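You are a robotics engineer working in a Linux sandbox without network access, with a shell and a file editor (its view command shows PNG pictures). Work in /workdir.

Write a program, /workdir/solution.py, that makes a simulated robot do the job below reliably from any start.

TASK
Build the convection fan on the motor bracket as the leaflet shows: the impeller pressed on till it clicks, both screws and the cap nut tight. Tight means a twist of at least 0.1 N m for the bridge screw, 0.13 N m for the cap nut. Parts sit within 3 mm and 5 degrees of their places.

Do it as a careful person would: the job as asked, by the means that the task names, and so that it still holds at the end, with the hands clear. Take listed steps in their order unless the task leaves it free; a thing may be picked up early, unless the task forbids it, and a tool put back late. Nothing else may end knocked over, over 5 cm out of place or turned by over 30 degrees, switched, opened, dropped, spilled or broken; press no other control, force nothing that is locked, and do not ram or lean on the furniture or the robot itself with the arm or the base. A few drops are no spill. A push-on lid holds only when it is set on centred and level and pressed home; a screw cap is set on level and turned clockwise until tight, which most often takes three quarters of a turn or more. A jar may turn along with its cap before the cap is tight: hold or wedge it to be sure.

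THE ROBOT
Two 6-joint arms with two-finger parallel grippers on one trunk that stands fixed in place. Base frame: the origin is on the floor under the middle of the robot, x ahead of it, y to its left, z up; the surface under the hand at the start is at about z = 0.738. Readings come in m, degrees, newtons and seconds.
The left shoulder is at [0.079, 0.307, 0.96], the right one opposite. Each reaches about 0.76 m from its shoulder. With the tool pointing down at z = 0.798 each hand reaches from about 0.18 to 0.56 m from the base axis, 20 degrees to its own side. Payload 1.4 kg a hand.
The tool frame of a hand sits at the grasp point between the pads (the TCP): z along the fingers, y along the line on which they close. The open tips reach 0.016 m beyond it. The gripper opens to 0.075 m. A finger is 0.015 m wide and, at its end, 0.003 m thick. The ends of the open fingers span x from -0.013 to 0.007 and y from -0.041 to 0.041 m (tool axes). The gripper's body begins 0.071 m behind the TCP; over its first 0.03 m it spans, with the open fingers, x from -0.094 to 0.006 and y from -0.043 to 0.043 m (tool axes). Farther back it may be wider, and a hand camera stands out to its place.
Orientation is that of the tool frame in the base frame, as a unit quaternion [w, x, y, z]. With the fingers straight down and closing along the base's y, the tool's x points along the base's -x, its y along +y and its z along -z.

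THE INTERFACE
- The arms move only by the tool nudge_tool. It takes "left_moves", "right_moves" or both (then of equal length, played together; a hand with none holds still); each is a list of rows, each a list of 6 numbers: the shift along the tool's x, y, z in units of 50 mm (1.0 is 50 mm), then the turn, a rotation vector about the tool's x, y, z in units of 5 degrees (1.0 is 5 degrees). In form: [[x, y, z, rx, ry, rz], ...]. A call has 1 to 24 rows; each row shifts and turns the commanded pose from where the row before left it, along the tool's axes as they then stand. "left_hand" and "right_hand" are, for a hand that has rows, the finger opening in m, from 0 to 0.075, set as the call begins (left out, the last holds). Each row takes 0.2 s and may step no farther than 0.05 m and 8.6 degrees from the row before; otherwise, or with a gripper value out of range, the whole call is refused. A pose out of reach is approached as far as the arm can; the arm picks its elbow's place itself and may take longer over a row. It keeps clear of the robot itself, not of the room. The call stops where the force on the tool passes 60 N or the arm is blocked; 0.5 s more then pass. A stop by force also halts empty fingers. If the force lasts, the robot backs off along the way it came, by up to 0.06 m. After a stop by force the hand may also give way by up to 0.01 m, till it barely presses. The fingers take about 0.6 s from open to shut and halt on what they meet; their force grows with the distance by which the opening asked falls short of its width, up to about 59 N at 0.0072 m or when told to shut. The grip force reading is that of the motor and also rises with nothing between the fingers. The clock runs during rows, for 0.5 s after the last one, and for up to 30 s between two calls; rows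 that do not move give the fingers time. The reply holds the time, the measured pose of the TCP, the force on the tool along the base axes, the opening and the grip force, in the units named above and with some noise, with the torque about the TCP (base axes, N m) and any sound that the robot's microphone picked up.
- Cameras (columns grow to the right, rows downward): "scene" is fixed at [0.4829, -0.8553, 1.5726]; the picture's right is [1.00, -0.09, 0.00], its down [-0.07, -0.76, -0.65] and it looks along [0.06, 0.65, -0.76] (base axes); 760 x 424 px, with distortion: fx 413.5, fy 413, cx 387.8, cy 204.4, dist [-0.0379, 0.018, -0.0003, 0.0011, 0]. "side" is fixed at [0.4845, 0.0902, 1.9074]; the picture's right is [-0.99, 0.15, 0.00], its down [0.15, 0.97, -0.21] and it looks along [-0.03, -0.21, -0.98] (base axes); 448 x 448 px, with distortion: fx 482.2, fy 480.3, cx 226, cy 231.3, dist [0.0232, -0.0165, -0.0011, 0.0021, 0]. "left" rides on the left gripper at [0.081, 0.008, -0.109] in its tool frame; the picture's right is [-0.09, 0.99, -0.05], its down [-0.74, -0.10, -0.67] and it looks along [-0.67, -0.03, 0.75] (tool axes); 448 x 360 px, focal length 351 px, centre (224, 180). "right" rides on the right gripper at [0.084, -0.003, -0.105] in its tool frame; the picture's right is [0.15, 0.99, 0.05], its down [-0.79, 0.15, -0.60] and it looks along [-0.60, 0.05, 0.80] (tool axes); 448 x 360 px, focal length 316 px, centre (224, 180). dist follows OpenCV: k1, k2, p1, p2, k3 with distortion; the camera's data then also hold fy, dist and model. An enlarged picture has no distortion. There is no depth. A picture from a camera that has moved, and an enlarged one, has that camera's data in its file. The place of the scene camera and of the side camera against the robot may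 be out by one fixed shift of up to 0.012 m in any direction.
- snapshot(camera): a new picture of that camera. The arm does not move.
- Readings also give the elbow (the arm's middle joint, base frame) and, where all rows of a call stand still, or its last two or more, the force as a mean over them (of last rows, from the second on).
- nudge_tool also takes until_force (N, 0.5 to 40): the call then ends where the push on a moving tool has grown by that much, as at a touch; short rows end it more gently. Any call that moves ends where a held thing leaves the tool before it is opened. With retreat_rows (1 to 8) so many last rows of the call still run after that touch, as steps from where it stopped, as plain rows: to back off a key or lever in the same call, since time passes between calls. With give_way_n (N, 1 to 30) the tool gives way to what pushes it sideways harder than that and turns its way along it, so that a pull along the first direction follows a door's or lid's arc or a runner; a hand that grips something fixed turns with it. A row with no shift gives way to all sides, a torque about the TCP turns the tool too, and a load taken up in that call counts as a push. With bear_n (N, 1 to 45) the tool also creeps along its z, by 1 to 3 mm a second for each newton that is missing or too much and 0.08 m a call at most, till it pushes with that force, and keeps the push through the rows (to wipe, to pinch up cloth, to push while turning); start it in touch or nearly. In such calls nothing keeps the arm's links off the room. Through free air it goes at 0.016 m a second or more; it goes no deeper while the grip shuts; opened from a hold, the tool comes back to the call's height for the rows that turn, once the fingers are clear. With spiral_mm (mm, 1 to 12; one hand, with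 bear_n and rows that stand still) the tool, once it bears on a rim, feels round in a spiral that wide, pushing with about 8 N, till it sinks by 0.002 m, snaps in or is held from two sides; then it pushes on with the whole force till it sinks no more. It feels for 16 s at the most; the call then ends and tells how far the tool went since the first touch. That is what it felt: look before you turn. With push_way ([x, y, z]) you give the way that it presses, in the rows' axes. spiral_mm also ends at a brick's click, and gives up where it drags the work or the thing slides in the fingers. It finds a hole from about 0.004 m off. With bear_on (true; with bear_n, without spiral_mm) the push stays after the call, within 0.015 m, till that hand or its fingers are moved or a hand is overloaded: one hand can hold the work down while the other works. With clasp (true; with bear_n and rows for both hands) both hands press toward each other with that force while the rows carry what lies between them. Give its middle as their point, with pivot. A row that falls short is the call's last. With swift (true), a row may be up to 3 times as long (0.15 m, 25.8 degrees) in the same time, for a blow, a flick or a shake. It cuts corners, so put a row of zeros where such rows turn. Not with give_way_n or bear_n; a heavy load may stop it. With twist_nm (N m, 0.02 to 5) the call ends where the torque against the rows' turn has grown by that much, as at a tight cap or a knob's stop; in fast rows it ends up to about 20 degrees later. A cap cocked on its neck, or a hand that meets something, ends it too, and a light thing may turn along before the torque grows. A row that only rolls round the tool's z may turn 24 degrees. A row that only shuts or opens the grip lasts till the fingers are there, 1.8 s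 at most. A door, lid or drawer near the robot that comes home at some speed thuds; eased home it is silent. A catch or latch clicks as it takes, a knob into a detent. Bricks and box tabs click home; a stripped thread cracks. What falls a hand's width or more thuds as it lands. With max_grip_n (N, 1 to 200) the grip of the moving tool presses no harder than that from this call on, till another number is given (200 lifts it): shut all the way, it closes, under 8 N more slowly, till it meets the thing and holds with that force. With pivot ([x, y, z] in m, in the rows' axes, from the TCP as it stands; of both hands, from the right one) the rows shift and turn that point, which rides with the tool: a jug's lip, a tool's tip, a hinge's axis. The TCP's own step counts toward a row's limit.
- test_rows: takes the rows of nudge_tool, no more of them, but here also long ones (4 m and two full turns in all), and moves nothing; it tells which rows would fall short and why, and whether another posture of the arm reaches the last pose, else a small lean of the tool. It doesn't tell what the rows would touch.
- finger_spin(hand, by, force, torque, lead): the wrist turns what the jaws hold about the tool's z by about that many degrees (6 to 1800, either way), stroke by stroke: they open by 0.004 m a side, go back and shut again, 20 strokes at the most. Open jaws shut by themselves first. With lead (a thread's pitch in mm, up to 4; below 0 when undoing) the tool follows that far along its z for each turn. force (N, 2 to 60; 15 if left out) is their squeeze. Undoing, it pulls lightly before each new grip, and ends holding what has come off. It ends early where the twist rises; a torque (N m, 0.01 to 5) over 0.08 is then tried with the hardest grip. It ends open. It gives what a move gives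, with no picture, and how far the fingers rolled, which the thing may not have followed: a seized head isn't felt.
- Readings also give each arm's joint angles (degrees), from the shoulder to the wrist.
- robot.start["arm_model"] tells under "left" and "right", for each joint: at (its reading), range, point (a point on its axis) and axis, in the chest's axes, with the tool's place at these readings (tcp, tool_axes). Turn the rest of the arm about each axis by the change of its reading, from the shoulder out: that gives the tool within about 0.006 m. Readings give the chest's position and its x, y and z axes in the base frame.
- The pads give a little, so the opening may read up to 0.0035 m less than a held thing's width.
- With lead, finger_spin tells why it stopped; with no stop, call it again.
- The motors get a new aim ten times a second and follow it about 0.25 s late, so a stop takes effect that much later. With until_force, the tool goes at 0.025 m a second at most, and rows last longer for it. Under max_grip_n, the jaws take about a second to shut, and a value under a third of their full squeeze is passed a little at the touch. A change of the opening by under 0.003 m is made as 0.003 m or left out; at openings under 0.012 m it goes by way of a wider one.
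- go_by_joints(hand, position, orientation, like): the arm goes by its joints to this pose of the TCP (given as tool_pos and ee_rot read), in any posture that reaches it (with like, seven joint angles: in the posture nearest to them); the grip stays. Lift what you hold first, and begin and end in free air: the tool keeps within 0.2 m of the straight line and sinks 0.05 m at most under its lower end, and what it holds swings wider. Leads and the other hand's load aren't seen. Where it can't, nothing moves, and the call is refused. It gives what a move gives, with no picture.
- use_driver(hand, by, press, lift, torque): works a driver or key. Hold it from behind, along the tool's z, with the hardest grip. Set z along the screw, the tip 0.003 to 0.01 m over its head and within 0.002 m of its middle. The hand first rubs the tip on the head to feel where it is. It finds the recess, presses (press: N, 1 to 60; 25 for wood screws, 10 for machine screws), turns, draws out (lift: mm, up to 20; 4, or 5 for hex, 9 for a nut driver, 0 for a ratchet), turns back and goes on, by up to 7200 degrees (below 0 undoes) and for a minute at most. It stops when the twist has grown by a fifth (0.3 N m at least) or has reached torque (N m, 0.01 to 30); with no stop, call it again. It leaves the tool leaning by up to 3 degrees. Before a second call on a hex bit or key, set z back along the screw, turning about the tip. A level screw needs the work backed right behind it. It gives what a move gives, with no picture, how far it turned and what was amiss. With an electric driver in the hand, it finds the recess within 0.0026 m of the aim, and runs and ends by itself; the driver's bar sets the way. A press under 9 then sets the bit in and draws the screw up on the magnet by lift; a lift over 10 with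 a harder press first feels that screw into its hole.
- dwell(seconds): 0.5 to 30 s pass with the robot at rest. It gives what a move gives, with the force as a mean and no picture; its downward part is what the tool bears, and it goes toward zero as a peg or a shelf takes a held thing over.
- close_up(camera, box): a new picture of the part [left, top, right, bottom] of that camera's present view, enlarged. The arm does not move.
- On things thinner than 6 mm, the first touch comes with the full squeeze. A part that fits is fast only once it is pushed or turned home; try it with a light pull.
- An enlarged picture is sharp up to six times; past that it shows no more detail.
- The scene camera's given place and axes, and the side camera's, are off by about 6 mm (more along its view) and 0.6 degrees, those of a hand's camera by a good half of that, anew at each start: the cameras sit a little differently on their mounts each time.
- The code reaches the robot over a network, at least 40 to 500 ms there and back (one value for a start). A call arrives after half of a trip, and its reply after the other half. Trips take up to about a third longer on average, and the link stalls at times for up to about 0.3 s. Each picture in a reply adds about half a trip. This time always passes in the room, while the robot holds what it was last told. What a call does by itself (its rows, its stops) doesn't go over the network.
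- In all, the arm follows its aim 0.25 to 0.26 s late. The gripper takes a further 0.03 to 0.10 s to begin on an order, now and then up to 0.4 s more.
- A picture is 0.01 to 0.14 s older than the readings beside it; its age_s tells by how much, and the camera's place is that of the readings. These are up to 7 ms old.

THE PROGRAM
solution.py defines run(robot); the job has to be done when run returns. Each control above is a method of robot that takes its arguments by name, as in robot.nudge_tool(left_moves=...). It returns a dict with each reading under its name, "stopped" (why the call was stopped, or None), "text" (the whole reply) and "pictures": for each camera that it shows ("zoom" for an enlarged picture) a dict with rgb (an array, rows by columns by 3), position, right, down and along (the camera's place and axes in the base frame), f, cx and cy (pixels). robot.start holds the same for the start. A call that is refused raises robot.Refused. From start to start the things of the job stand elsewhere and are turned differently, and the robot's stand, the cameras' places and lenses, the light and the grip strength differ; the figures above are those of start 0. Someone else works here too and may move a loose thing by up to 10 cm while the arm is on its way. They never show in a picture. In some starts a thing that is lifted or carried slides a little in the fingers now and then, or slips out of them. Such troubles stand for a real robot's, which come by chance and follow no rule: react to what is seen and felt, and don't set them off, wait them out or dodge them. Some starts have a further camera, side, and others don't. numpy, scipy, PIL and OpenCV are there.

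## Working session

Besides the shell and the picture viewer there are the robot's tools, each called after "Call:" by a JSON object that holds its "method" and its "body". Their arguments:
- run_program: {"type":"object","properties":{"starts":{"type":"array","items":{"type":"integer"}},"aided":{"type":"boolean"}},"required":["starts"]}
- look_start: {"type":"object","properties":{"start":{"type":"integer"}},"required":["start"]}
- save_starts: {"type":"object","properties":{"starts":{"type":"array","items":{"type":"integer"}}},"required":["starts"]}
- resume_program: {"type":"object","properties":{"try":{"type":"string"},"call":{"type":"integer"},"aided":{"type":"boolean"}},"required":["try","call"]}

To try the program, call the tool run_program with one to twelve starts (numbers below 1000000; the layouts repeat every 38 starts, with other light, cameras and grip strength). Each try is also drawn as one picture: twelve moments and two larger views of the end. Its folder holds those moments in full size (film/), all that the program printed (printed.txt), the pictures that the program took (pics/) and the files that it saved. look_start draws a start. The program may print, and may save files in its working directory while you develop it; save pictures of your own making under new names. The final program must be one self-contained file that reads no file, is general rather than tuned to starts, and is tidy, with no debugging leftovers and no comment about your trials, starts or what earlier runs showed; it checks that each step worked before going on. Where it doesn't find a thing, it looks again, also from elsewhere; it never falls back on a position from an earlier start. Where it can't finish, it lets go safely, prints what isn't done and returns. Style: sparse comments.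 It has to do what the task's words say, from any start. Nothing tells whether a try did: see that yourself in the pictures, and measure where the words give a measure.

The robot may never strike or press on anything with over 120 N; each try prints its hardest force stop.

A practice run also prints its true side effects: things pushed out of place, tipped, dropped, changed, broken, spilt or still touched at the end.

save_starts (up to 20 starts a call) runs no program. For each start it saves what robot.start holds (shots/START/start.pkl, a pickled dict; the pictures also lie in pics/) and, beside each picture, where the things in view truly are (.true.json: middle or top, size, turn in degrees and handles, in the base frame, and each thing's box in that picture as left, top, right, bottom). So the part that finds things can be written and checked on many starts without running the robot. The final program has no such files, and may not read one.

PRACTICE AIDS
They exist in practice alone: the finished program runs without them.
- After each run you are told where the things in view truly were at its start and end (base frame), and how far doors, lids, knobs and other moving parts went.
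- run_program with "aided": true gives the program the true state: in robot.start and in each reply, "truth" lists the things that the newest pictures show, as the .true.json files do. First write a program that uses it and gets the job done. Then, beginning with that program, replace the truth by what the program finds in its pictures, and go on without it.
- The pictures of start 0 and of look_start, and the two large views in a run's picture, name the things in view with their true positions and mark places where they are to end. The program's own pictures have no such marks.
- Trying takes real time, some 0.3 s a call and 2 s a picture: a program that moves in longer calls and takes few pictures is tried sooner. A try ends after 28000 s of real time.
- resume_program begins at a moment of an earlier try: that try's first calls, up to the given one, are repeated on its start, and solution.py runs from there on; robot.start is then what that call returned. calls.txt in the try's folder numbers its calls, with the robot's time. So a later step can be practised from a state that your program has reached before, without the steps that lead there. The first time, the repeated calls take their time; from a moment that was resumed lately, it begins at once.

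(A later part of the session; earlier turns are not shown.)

```bash
cd /workdir && sed -n 255,470p src/j_skills.py
```

```text
        def at(arm, slant, contact, shift=0.0):
            return pose(shift + np.zeros(3)) @ poke(arm, thing.place(thing.middle) + UP * rise + contact, *slant)

        def room(shift):
            return min(others.query((points + shift)[:, :2])[0].min(), self.inland(thing.place(thing.middle) + shift))

        def stroke(way, tilt, aside):
            gap, depth = (3 + 7 * np.tan(abs(tilt))) * MM, min((4 if headstand(thing) else 8) * MM, np.ptp(points[:, 2]) - 2 * MM)
            return np.cross(UP, way) * aside - way * ((-offsets @ way).max() + gap) - UP * depth, way * (0.035 + gap)

        def cost(way):
            arm, slant, contact, shift = way
            return (40 * abs(norm((thing.place() + shift - arm.base)[:2]) - 0.38) + 30 * max(0.04 - room(shift), 0)
                    + slant[1] ** 2 + 600 * abs(np.cross(contact, shift)[2]) / norm(shift)
                    + sum(spaces[arm].cost(at(*way[:3], end), 0, 8 * MM) for end in (0, shift, UP * 0.03)))
        slants = itertools.product(np.arange(-60, 61, 10) * DEG, [*TILTS, 60 * DEG], np.arange(-90, 91, 30) * DEG)
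        stances = sorted(itertools.product(self.arms, slants),
                         key=lambda stance: spaces[stance[0]].cost(at(*stance, 0), 0, 8 * MM) + stance[1][1] ** 2)[:50]
        ways = [(arm, slant, *stroke(way, slant[1], aside * MM)) for way in [rot(UP * turn)[0] for turn in TURNS]
                if min(room(way * k * 9 * MM) for k in (1, 2, 3, 4)) >= min(room(0 * way), 4 * MM) - brush
                for arm, slant in stances for aside in (-5, 0, 5)]
        best = min(ways, key=cost, default=None)
        if best is None or cost(best) == np.inf or rise > 0.02:
            return False
        arm, way, shift = best[0], best[:3], best[3]
        say('DRAW', thing.kind, arm.side, np.array(way[1]) / DEG, way[2] / MM, shift / MM, cost(best), tr(thing.kind))
        self.travel(arm, at(*way, UP * 0.03), SHUT)
        if not self.look(arm, thing, thing.doubt(deviations(6, 0, 0, 6), pivot=thing.middle), np.pi):
            self.examine(None, thing)
            self.travel(arm, at(*way, UP * 0.03), SHUT)
        arm.relax()
        arm.go(at(*way, UP * 4 * MM), 5 * MM)
        arm.trim(TIP, apply(at(*way, UP * 4 * MM), TIP), MM, tries=3)
        arm.go(at(*way, -UP * MM), 2 * MM, free=False)
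        say('draw', (apply(arm.pose(), TIP) - thing.place()) / MM, arm.reply[arm.side + '_contact_force'], tr(thing.kind))
        arm.go(at(*way, shift), 3 * MM, free=False, push=0.5)
        say('drawn', (apply(arm.pose(), TIP) - thing.place()) / MM, arm.reply[arm.side + '_contact_force'], tr(thing.kind))
        thing.fix(self.top, pose(0.5 * shift) @ thing.pose())
        thing.loosen(thing.doubt(deviations(6, 0.3, 0.1, 3), pivot=thing.middle))
        self.withdraw(arm)
        self.examine(arm, thing, 11)
        return True


def plumb(point, turn):
    """The tool's pose with the fingers straight down and their tips at a point."""
    return pose(point, hand_axes(turn)) @ pose(-TIP)


class Spinner:
    """Turns a screw or the nut with the fingers, stroke by stroke."""

    def __init__(self, arm, seat, spot, turns, opening):
        self.arm, self.seat, self.spot, self.turns, self.opening = arm, seat, spot, turns, opening
        self.shift, self.idle = np.zeros(3), [0.04] * 4

    def route(self):
        return [self.arm.joints(plumb(self.spot + self.shift, turn)) for turn in self.turns]

    def twist(self):
        return self.arm.torque - np.mean(self.idle)

    def holding(self):
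        """Whether the part is between the jaws. If so, it has drawn them toward its axis, and the strokes follow."""
        T, held = self.arm.pose(), self.arm.width > self.opening - 0.014
        pull = T[:2, 1] * (T[:2, 1] @ (apply(T, TIP) - self.spot - self.shift)[:2])
        self.shift[:2] = np.clip(self.shift[:2] + 0.5 * held * pull, -4 * MM, 4 * MM)
        return held

    def regrip(self, route):
        arm = self.arm
        if len(self.idle) % 4 == 0:
            arm.relax()
        arm.grip(self.opening, 1)
        arm.follow([q for q in route[:0:-1] if q[5] < arm.q[5]] + route[:1], rest=0, free=False)
        self.idle.append(-arm.torque)
        arm.trim(TIP, np.append((self.spot + self.shift)[:2], apply(arm.pose(), TIP)[2]), 1.3 * MM, lower=False, tries=2)
        arm.grip(0, 2)
        say('regrip', apply(inv(arm.pose()), self.spot + self.shift) / MM, self.shift / MM, round(arm.width / MM, 1), arm.reply[arm.side + '_grasp_force'])
        if not self.holding():
            raise Trouble('the fingers find nothing to turn')

    def dragged(self):
        """Whether the twist has been enough to push the whole fan aside."""
        return norm((apply(self.arm.pose(), TIP) - self.spot - self.shift)[:2]) > 9 * MM

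    def stroke(self, wary=False, **stop):
        """Turns once through the sector; if wary, bit by bit. Tells whether the twist has risen."""
        arm, start, route = self.arm, self.arm.q[5], self.route()
        for part in np.array_split(route, len(route) // 3 if wary else 1):
            risen = not arm.follow(list(part), rest=0, free=False, **stop) or self.twist() > 0.16 or self.dragged()
            if risen:
                break
        self.seat.turned += arm.q[5] - start
        say('stroke', not risen, round((arm.q[5] - start) / DEG), round(self.seat.turned / TURN, 2), (apply(arm.pose(), TIP) - self.spot) / MM, round(arm.width / MM, 1), arm.torque, rel(self.seat.part), tr('rotor')[:1] and tr('rotor')[0][1], tr('bracket'))
        return self.holding() and risen

    def drive_screw(self):
        """Turns until the twist has been ample for some strokes; the fingers may slip before it is felt."""
        seat, work = self.seat, 0
        last = max(6.2 * TURN, seat.turned + TURN)
        while work < 0.33 and seat.turned < last and len(self.idle) < 80:
            self.regrip(self.route())
            before = seat.turned
            if self.stroke() and seat.turned < 3.3 * TURN and len(self.turns) > 9:
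                self.turns = self.turns[:-1]  # so early, it is the hand that meets something
            work = max(work + (seat.turned - before) * (min(self.twist(), 0.19) - 0.06), 0) * (seat.turned > 4.7 * TURN)
            self.shift[2] = np.clip(self.shift[2] - 0.5 * (apply(self.arm.pose(), TIP) - self.spot)[2], -2 * MM, 2 * MM)
            seat.twists.append(self.twist())
            seat.felt |= work > 0.08

    def drive_nut(self):
        """Turns until the twist stops the hand, and then tries in small steps whether the nut stands an ample twist."""
        seat, firm = self.seat, 0
        last = max(8 * TURN, seat.turned + 1.5 * TURN)
        while firm < 2 and seat.turned < last and len(self.idle) < 60:
            self.regrip(self.route())
            late = seat.turned > 3.5 * TURN
            if self.stroke(late, twist_nm=0.14 if late else 0.25):
                firm += 2 if late and self.dragged() else self.firmness()
            seat.twists.append(self.twist())
        seat.felt |= firm > 0

    def firmness(self):
        stops, twists = self.route()[max(len(self.turns) // 2 - 3, 0):][:7], []
        self.regrip(stops)
        for q in [q for pair in zip(stops, stops[1:]) for q in np.linspace(*pair, 3)[1:]]:
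            self.arm.follow([q], free=False)
            twists.append(self.twist())
            say('prove', twists[-1], rel(self.seat.part), tr('rotor')[:1] and tr('rotor')[0][1], tr('impeller'))
            if twists[-1] > 0.21 or self.dragged():
                return 2
        return int(np.mean(twists[-4:]) > 0.12)


class Fitter(Hands):
    """Threads parts on to the fan, presses them home and turns them tight."""

    def __init__(self, robot):
        super().__init__(robot)
        self.mounted = {}

    def inspect(self, arm, guide, rim, cameras=()):
        """Measures the held part and what stands round the rim that it is to meet. Tells whether any of that was seen."""
        thing = arm.held
        middle = thing.place(thing.middle * [1, 1, min(1, 0.02 / thing.middle[2])])
        centre, radius = (middle + rim) / 2, norm(middle - rim) / 2 + min(thing.size, 0.06) + 4 * MM
        view = self.zoom(arm.side, centre, radius)
        self.check_held(arm, view)
        seen = self.measure_others(view, rim, radius + 0.03, thing, guide, arm)
        for camera in cameras:
            view = self.zoom(camera, centre, radius)
            self.measure(view, thing, least=0.55)
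            seen += self.measure_others(view, rim, radius + 0.03, thing)
        return bool(seen)

    def wiggle(self, arm, T, size):
        """Leans lightly downward and shakes the held part to and fro about the tool pose T."""
        q, rows = arm.joints(T), []
        down, keyed = arm.downward(PAD)[0], arm.held.kind in KEYED
        for k, (a, b) in enumerate([(1, 0), (0, 1), (1, 1), (1, -1)]):
            for side in (1, -1):
                way = np.array([0, 1, 0, a * side, b * side, keyed * side * (-1) ** (k // 2)])
                shift = way * [0, 0, 0, size / 0.24, size / 0.2, size / 0.3] + down * (2 + k) * MM
                rows += arm.rows_to(arm.command(q + shift, way)) + [STILL]
        arm.send(rows + arm.rows_to(arm.command(q)))

    def touch(self, arm, guide, spot, over):
        """Learns the held part's height by setting it down on a spot of the guide."""
        thing = arm.held

        def height():
            return (thing.place() - guide.place(spot))[2:]
        arm.go(over(guide.place(spot), 5 * MM), 5 * MM)
        for depth in np.arange(2, 15, 3) * MM:
            arm.go(over(guide.place(spot), -depth), 2 * MM, free=False)
            say('touch', (thing.place() - guide.place(spot)) / MM, arm.reply[arm.side + '_contact_force'])
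            if arm.reply[arm.side + '_contact_force'][2] > 2.2 or height() > 5.5 * MM - depth:
                self.belief.fade(arm.wobble[:3], 1, np.eye(3) * (height() / 2) ** 2)
                self.belief.learn(height, thing.slots() + guide.slots(), np.eye(1) / (0.3 * MM) ** 2)
                return arm.rise(4 * MM, 2 * MM)
        raise Trouble(f'the {guide.kind} is not felt under the {thing.kind}')

    def centre(self, arm, point, over, tolerance):
        yaw = bearing(over(point, 0)[:3, 1]) if arm.held.kind in KEYED else None
        arm.trim(arm.held.local()[:3, 3], point, tolerance, yaw, False)

    def thread(self, arm, seat, over):
        """Brings the held part over the seat's rim, and feels it on."""
        thing, guide, space = arm.held, self.mounted[seat.guide], Space(self, arm)

        def rim():
            return guide.place(seat.rim)

        def depth():
            return (rim() - thing.place())[2]
        heights = self.mounted['bracket'].place()[2] + seat.top - rim()[2] + np.array([0.015, 0.04, 0.06, 0.08])
        self.travel(arm, max((over(rim(), height) for height in heights), key=lambda T: (
            slack(arm.joints(T)) > 0, min(space.hand_room(T, arm.width), 9 * MM))))
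        if not (self.inspect(arm, guide, rim()) or self.inspect(arm, guide, rim(), self.fixed) or arm.hold.tries > 1):
            raise Trouble('the fan is not in sight')
        arm.relax()
        if thing.kind == 'screw':
            self.touch(arm, guide, seat.rim * [1.27, 1, 1], over)
        for attempt in range(7):
            way = arm.downward(thing.local()[:3, 3])[1]
            arm.follow(arm.line(over(rim(), -depth()), over(rim() - way * 4 * MM, 0), 4 * MM))
            if attempt % 2 == 0:
                self.inspect(arm, guide, rim(), self.fixed if attempt == 2 else ())
            offset = rot(UP * (2.4 * attempt + arm.hold.tries))[0] * 0.5 * MM * np.sqrt(attempt * arm.hold.tries)
            self.centre(arm, rim() + offset, over, 0.3 * MM if seat.guide == 'bracket' else 0.5 * MM)
            if all(self.peck(arm, rim(), deep * MM) for deep in ([4.5] if thing.kind in THREADS else [4.5, 8])):
                return
        raise Trouble(f'the {thing.kind} does not go on')

    def peck(self, arm, rim, deep):
```

```bash
cd /workdir && ls src && cat src/k_*.py && ls runs | tail -30
```

```text
a_geom.py
b_shapes.py
c_parts.py
d_vision.py
e_belief.py
f_arm.py
g_world.py
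h_space.py
i_plan.py
j_skills.py
k_find.py
l_job.py
# ---------------------------------------------------------------- finding things

# Where the hands survey from: the bearing toward the middle, the distance, the height, and the tilt, roll and lean of the tool.
LOOKOUTS = [(-35, 270, 60, 8, 0, 0), (5, 270, 60, 8, 0, 0), (45, 270, 60, 8, 0, 0), (25, 240, 20, 0, 100, 0),
            (45, 420, 85, 24, 100, 0), (5, 450, 85, 27, 100, 0), (5, 450, 85, 24, 100, 30), (45, 450, 85, 24, 100, 30),
            (5, 450, 85, 27, -100, 0), (-30, 420, 85, 24, -100, 0), (-45, 240, 20, 0, -100, 0)]
LARGE = ('bracket', 'stator', 'impeller', 'disc')
# Spots on the flat tops of parts, where a small one may come to lie.
LEDGES = {'bracket': list(itertools.product(range(-64, 65, 32), (-36, 0, 36), [7])),
          'stator': list(itertools.product((-20, 20), (-18, 18), [20])), 'bridge': [(x, 0, 9) for x in (-24, 0, 24)],
          'impeller': [rot(UP * turn)[0] * radius + 2 * UP for radius, step in ((25, 6), (52, 3)) for turn in TURNS[1::step]]}


def attitudes(kind, fallen):
    """How a part may lie, the usual way first."""
    usual = {'screw': LYING['screw'], 'washer': pose(UP * 0.012)}.get(kind, np.eye(4))
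    other = {**LYING, 'washer': np.eye(4), 'screw': pose(UP * 16.4 * MM, rot([np.pi, 0, 0]))}
    capsized = [pose(UP * 15.3 * MM, rot([0, 164 * DEG, 0]))] * (kind == 'nut')
    return [usual, other[kind], *capsized] if fallen and kind in other else [usual]


def core(kind, T):
    """Points well within a part at T."""
    return apply(T, 0.75 * SKINS[kind] + 0.25 * SKINS[kind].mean(0))


def carve(sights, level):
    """The cells of the space over the bench through which no picture shows the bare bench."""
    clear = np.zeros((56, 400, 200), np.uint8)
    for view, C in sights:
        bare = cv2.erode(cv2.medianBlur(view.tones()['bench'].astype(np.uint8), 3), None)
        lens = np.array([[view.f, 0, view.centre[0]], [0, view.f, view.centre[1]], [0, 0, 1]]) @ inv(C)[:3]
        for k, layer in enumerate(clear):
            plane = np.array([[CELL, 0, CORNER[0]], [0, CELL, CORNER[1]], [0, 0, level + k * CELL], [0, 0, 1]])
            layer |= cv2.warpPerspective(bare, lens @ plane, layer.shape[::-1], flags=cv2.WARP_INVERSE_MAP)
    return clear == 0


def opened(mask, *size):
    return cv2.morphologyEx(mask.astype(np.uint8), cv2.MORPH_OPEN, np.ones(size, np.uint8))


def filled(shape, outlines):
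    mask = np.zeros(shape, np.uint8)
    for points in outlines:
        cv2.fillConvexPoly(mask, cv2.convexHull(points.round().clip(-3000, 3000).astype(np.int32)), 1)
    return mask


def in_reach(points):
    return (points[:, 0] > 0.17) & (np.hypot(points[:, 0] - 0.08, abs(points[:, 1]) - 0.2) < 0.75)


class Finder(Fitter):
    """Surveys the bench and finds parts by their colours and edges."""

    def __init__(self, robot):
        super().__init__(robot)
        self.fresh, self.doubts, self.last_seen, self.lax = {}, Counter(), {}, False

    def candidates(self, view, tones, kind, attitude):
        """Poses at which a part could lie, by the colours alone, each with a score."""
        C, (points, names) = view.frame.pose(), probes(kind, attitude[2, :3])
        points = apply(attitude, points)
        middle = points.mean(0)
        size = norm(points - middle, axis=1).max()
        step = max(2, int(0.3 * min(size, 2.2 * points.std(0)[:2].min()) * view.f / (C[2, 3] - self.level())))
        pixels = np.mgrid[4:view.size[0] - 4:step, 4:view.size[1] - 4:step].reshape(2, -1).T
        rays = np.column_stack([(pixels - view.centre) / view.f, np.ones(len(pixels))]) @ C[:3, :3].T
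        spots = C[:3, 3] + rays * (self.level() + middle[2] - C[2, 3]) / np.minimum(rays[:, 2:], -0.05)
        spots = spots[in_reach(spots) & (self.shore is None or self.inland(spots + [CELL, 0, 0]) > 0)]
        circle = np.column_stack([np.cos(TURNS), np.sin(TURNS), 0 * TURNS])
        spots = spots[tone_share(view, tones, spots[:, None] + circle[::2] * 0.4 * size, names[:12]) > 0.2]
        if len(spots):
            spots = spots[~self.hider(view)(apply(inv(C), spots))]
        period = SYMMETRY.get(kind, 0) if abs(attitude[2, 2]) > 0.9 else 2 * np.pi
        turns = np.arange(0, period if period > 3 else 1e-3, 30 * DEG if size < 0.02 else 15 * DEG)
        scores = np.zeros((len(turns), len(spots)))
        for row, turn in zip(scores, turns):
            offsets = (points - middle) @ rot(UP * turn).T
            row += tone_share(view, tones, spots[:, None] + offsets, names)
            row -= 0.6 * tone_share(view, tones, spots[:, None] + offsets * 2.4, names)
        bare = tone_share(view, tones, spots[:, None] + circle * (1.4 * size + 6 * MM), 'bench')
        score = scores.max(0) + np.minimum(bare - 0.4, 0.3 * (bare - 0.4))
        found = []
        while len(found) < 4 and score.max(initial=0) > 0.42:
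            k = score.argmax()
            found.append((score[k], yawed(turns[scores[:, k].argmax()], spots[k]) @ pose(-middle) @ attitude))
            score[norm(spots - spots[k], axis=1) < 1.5 * size] = 0
        return found

    def overlap(self, points, things, exact=False):
        """The share of the points that lie within things, or within their hulls."""
        inside = 0
        for thing in things:
            solids = [shape for shape in thing.shapes if shape.solid] if exact else [Hull(thing.skin / MM)]
            inside += np.min([solid.distance(apply(inv(thing.pose()), points)) for solid in solids], 0) < 0
        return np.mean(inside)

    def likeness(self, view, kind, T, ledge, least):
        """The fit of a part some millimetres off T, its merit, and whether its edges and its colours are there."""
        thing = self.add(kind, T, np.zeros(6))
        thing.fix(view.frame, T)
        errors = deviations(7 + 50 * thing.size, 1, 1, 5) if ledge else deviations(2 + 50 * thing.size, 3, 1, 5)
        fit = self.compare(view, thing, thing.doubt(errors, pivot=thing.middle), np.pi)
        self.forget(thing)
        if fit:
            T, toned = view.frame.pose() @ fit.T, colour(view, kind, fit.T, self.lax or fit.score > 0.8) > 0.55 or kind in LARGE
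            borne = not ledge or self.overlap(apply(T, thing.middle) - np.outer(np.arange(14) * MM, UP), [ledge], True)
            say('confirm', view.cam, kind, T[:3, 3] / MM, f'{fit.score:.2f} {fit.share:.2f} {fit.count} {toned} {self.overlap(core(kind, T), self.things, ledge):.2f}', borne); DBG(view, thing, fit)
            if fit.good(least) and toned and borne and self.overlap(core(kind, T), self.things, ledge) < 0.2:
                return fit, fit.score * min(fit.share, 0.7) - 0.002 * fit.strain, fit.share > min(0.7, 1.5 - fit.score)
        return fit, 0, False

    def confirm(self, camera, kind, T, ledge=None, least=0.55):
        """Takes an enlarged picture of a candidate, and adds the part in the attitude that matches best.

        Where a ledge is named, T is no more than a spot on that part."""
        thing = self.add(kind, T, np.zeros(6))
        centre = thing.place(thing.middle)
        self.forget(thing)
        floor, margin, fallen = (T[2, 3], 0.023, True) if ledge else (self.level(), 0.01, kind in self.last_seen)
        crowded = not ledge and self.overlap(core(kind, T), self.things) > 0.4
        view, found = None if crowded else self.zoom(camera, centre, 1.3 * thing.size + margin), [(None, 0, False, None)]
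        for attitude in attitudes(kind, fallen)[bool(ledge) and kind == 'washer':] if view else []:
            ray, middle = centre - view.frame.place(), apply(attitude, thing.middle)
            guess = pose(centre + ray * (floor + middle[2] - centre[2]) / ray[2] - middle) @ attitude
            found.append((*self.likeness(view, kind, guess, ledge, least), attitude))
        fit, _, there, attitude = max(found, key=lambda entry: entry[1])
        if there:
            T = view.frame.pose() @ fit.T @ inv(attitude)
            thing = self.add(kind, yawed(yaw_of(T), [*T[:2, 3], floor]) @ attitude,
                             deviations(100, 4 if fallen and not ledge else 0.1, 0.1, 20), ledge)
            self.take(view, thing, fit)
            self.fresh[thing] = camera if camera in self.fixed else None
            say('FOUND', kind, thing.place(thing.middle) / MM, round(thing.pose()[2, 2], 1), ledge and ledge.kind, tr(kind))
            if kind == 'washer' and attitude[2, 3] and not self.known('rest'):
                self.fresh[self.add('rest', pose([*thing.place()[:2], self.level()]), deviations(4, 0.1, 0.1, 5))] = None
            self.unchart(self.things[-1])
        return there

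    def unchart(self, thing):
        """A part that was missed at first may stand in the map as clutter."""
        points = thing.points()
        near = cKDTree(points[:, :2]).query(self.clutter[:, :2])[0] < 0.012
        if self.shore is not None and thing.kind not in self.last_seen:
            self.clutter = self.clutter[~near]

    def known(self, kind):
        return [thing for thing in self.things if thing.kind == kind]

    def missing(self):
        return PARTS - Counter(thing.kind for thing in self.things)

    def spot(self, camera, view):
        """Looks for all missing parts in a picture."""
        outlines = [view.pixels(apply(inv(view.frame.pose()) @ thing.pose(), shape.skin(5 * MM)))
                    for thing in self.things for shape in thing.shapes if shape.solid and thing.kind != 'rest']
        known = cv2.dilate(filled(view.rgb.shape[:2], [u for u in outlines if view.inside(u, -20).any()]), None) > 0
        tones = {tone: mask | known if tone == 'bench' else mask & ~known for tone, mask in view.tones(self.lax).items()}
        for kind in [kind for kind in self.missing() if all(self.blur(view, twin) < 0.012 for twin in self.known(kind))]:
            found = [entry for attitude in attitudes(kind, kind == 'rotor' and kind in self.last_seen)
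                     for entry in self.candidates(view, tones, kind, attitude)]
            for _, T in sorted(found, key=lambda entry: -entry[0])[:self.missing()[kind] + 2]:
                if self.missing()[kind]:
                    say('cand', kind, T[:3, 3] / MM)
                    self.confirm(camera, kind, T)

    def shows(self, view, thing):
        points = apply(inv(view.frame.pose()) @ thing.pose(), thing.skin[::1 + len(thing.skin) // 60])
        return np.mean(view.inside(view.pixels(points), 8) & ~self.hider(view, thing)(points))

    def blur(self, view, thing):
        return np.trace(self.belief.relation(view.frame, thing)[1][:3, :3]) ** 0.5

    def scan(self, camera, view):
        """Gets its bearings from the large known things, checks fresh finds from this side, and looks for more."""
        large = [thing for thing in self.things if thing.size > 0.025 and thing.kind != 'rest' and self.shows(view, thing) > 0.4]
        for thing in sorted(large, key=lambda thing: -thing.size):
            self.measure(view, thing, least=0.55)
        for thing in [thing for thing in self.things if self.fresh.get(thing, camera) != camera]:
            if self.shows(view, thing) < 0.7 or self.blur(view, thing) > 0.015:
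                continue
            close = self.zoom(camera, thing.place(thing.middle), 1.3 * thing.size + 0.01)
            if self.measure(close, thing, thing.doubt(deviations(1, 0, 0, 3), pivot=thing.middle), 0.5, np.pi):
                del self.fresh[thing]
            elif self.shows(view, thing) > 0.9:
                say('unconfirmed', thing.kind, camera)
                self.doubts[thing] += 1
                if self.doubts[thing] > 2:
                    self.forget(thing)
        for first, second in itertools.combinations(self.things, 2):
            if first.kind == second.kind and norm(first.place(first.middle) - second.place(second.middle)) < 8 * MM:
                self.forget(second)
        self.spot(camera, view)
        view.maps.clear()

    def visit(self, arm, inward, radius, height, tilt, roll, lean):
        heading = inward * arm.mirror * DEG
        axes = hand_axes(heading, tilt * DEG, lean * arm.mirror * DEG) @ rot(UP * roll * arm.mirror * DEG)
        self.travel(arm, pose(arm.base + rot(UP * heading) @ [radius, 0, height] * MM, axes), 0.075)

    def fixed_views(self, points, radius):
        for arm in self.arms:
            self.park(arm)
        for camera, point in itertools.product(self.fixed, points):
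            view = self.zoom(camera, np.array([*point[:2], self.level()]), radius)
            if view:
                yield camera, view

    def close_views(self, points):
        for point in points:
            arm = self.peer(np.array([*point[:2], self.level()]))
            if arm:
                yield arm.side, self.shoot(arm.side)

    def wide_views(self):
        for arm in self.arms:
            yield from self.fixed_views([(0.5, -0.1), (0.5, 0.2), (0.5, -0.4)], 0.2)
            for stop in LOOKOUTS:
                with suppress(Blocked):
                    self.visit(arm, *stop)
                    view = self.shoot(arm.side)
                    self.measure_fingers(arm, view)
                    yield arm.side, view

    def search_ledges(self, kind):
        """Looks for a small part on top of the flat ones, from two sides; a screw shows but faintly on them."""
        ledges = [thing for thing in self.things if thing.kind in LEDGES and kind not in (*LARGE, 'rotor')]
        ledges.sort(key=lambda ledge: norm(ledge.place() - self.last_seen.get(kind, 0)))
        for least, ledge in itertools.product((0.55, 0.42 if kind == 'screw' else 0.55), ledges):
            arm = self.peer(ledge.place(np.mean(LEDGES[ledge.kind], 0) * MM))
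            view = arm and self.shoot(arm.side)
            if self.measure(view, ledge, ledge.doubt(deviations(3, 0, 0, 3), pivot=ledge.middle)):
                spots = ledge.place(np.array(LEDGES[ledge.kind]) * MM)
                hidden = self.hider(view)(apply(inv(view.frame.pose()), spots + UP * 5 * MM))
                if any(self.confirm(arm.side, kind, pose(spot), ledge, least) for spot in spots[~hidden]):
                    thing = self.things[-1]
                    if any(self.look(eye, thing, least=0.38) for eye in self.vantages(None, thing.place())):
                        return True
                    self.forget(thing)
        return False

    def verify(self, thing):
        """Keeps a find only if a hand's camera sees it too, from a safe distance."""
        with suppress(Lost):
            self.examine(None, thing)
            return True
        say('NOT VERIFIED', thing.kind)
        self.forget(thing)
        return False

    def search(self, kind, thorough=True):
        """Looks for one more part of a kind: where it was last, on other parts and, if thorough, all over the bench."""
        count, near = len(self.known(kind)), [self.last_seen[kind]] if kind in self.last_seen else []
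        grid = np.array([(x, y) for y in np.arange(-0.54, 0.5, 0.14) for x in (0.28, 0.45, 0.62)])
        grid = grid[self.inland(grid + [0.05, 0]) > 0] + np.random.default_rng(len(self.eyes)).uniform(-1, 1, 2) * [0.03, 0.07]

        def tour(*views):
            for camera, view in itertools.chain(*views):
                self.scan(camera, view)
                if any([self.verify(thing) for thing in self.known(kind)[count:]]):
                    return True
            return False
        say('SEARCH', kind, near, thorough, tr(kind))
        found = (tour(self.close_views(near * 2), self.fixed_views(near, 0.16)) or self.search_ledges(kind)
                 or thorough and tour(self.wide_views() if near or self.lax else [], self.close_views(grid)))
        self.lax ^= thorough and not found
        return found

    def regain(self):
        """Finds where the fan stands, after something may have pushed it. Tells whether it was seen."""
        bracket, near = self.mounted['bracket'], next((arm for arm in self.arms if not arm.parked), None)
        riders = [thing for thing in self.things if thing.parent is bracket]
        for shift, turn in ((4, 0), (20, 35 * DEG), (45, np.pi)):
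            for camera in itertools.chain((arm.side for arm in self.vantages(near, bracket.place())), self.fixed):
                view = self.zoom(camera, bracket.place(UP * 0.04), 0.074 + 2 * shift * MM)
                if self.measure(view, bracket, bracket.doubt(deviations(shift, 0, 0, 3)), 0.43, turn, riders=riders):
                    self.measure_others(view, bracket.place(), 0.13, None)
                    return True
        return False

    def register(self, view, C):
        """The pose, near C, from which an earlier picture shows the things where they are now known to be."""
        kept = self.belief.x.copy(), self.belief.P.copy()
        self.belief.P *= 0.01
        view.frame = Frame(self.belief, None, C, deviations(3, 3, 0.4, 0.4))
        for thing in sorted(self.things, key=lambda thing: -thing.size):
            if self.shows(view, thing) > 0.5:
                self.measure(view, thing, least=0.55)
        C = view.frame.pose()
        self.belief.x, self.belief.P = kept
        view.maps.clear()
        return C

    def chart(self, solid):
        """Maps the bench's outline, and all that stands on it besides the parts."""
        _, labels, stats, _ = cv2.connectedComponentsWithStats(opened(~solid[0], 5, 5))
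        top = filled(labels.shape, [np.argwhere(labels == 1 + stats[1:, cv2.CC_STAT_AREA].argmax())[:, ::-1]])
        self.shore = cv2.distanceTransform(top, cv2.DIST_L2, 5) * CELL
        known = cv2.dilate(filled(top.shape, [cells(thing.points()) for thing in self.things]), None)
        foot = solid[0] & (self.shore > 2 * CELL) & (known == 0)
        leaflets = opened(foot, 5, 5) & cv2.dilate(opened(foot, 41, 13), np.ones((9, 25), np.uint8))
        blobs = cv2.connectedComponents(opened(foot & (leaflets == 0), 3, 3))[1]
        blocks = np.isin(blobs, blobs[(blobs > 0) & (self.shore > 0.03)])  # slivers along the edge are unseen bench
        heights = blocks * np.maximum(solid.cumprod(0, np.uint8).sum(0, int), 61 * (
            (solid[32:54].mean(0) > 0.9) & solid[:15].all(0)))  # a driver's handle stands out over its shaft
        heights = np.where(leaflets, np.minimum(1.9 * leaflets.cumsum(1), 66), heights)  # leaflets lean back
        x, y = np.meshgrid(*(CORNER[k] + CELL * np.arange(top.shape[1 - k]) for k in (0, 1)))
        beyond = cv2.distanceTransform(1 - top, cv2.DIST_L2, 5) * CELL
        heights[(abs(beyond - 0.06) < CELL / 2) & (y < -0.4) & (x > 0.4)] = 50  # the next table
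        body = np.arange(67)[:, None, None] < heights
        k, j, i = np.nonzero(body & ~binary_erosion(body, border_value=1))
        points = np.column_stack([x[j, i], y[j, i], self.level() + (k + 0.5) * CELL])
        self.clutter = points[in_reach(points)]

    def survey(self):
        sights, arms = [], {arm.side: arm for arm in self.arms}
        for arm in self.arms:
            arm.relax()
        for camera, view in self.wide_views():
            self.scan(camera, view)
            sights.append((view, arms.get(camera), arms[camera].q if camera in arms else None))
        for frame in [self.top] + self.known('bracket'):  # from here on, the map is held to these two
            now = self.belief.x[frame.own]
            self.belief.learn(lambda: self.belief.x[frame.own] - now, frame.own, np.diag(deviations(0.2, 0.2, 1, 0.2) ** -2))
        self.chart(carve([(view, self.register(view, arm.pose(q) @ arm.camera.local() if arm else view.frame.pose()))
                          for view, arm, q in sights], self.level()))

050_start93
050_start94
050_start95
050_start96
051_start100
051_start101
051_start102
051_start32
051_start33
051_start34
051_start35
051_start36
051_start37
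051_start97
051_start98
051_start99
052_start101
052_start33
053_start103
053_start104
053_start105
053_start106
053_start107
053_start108
053_start109
053_start110
053_start111
053_start112
053_start113
053_start139
```

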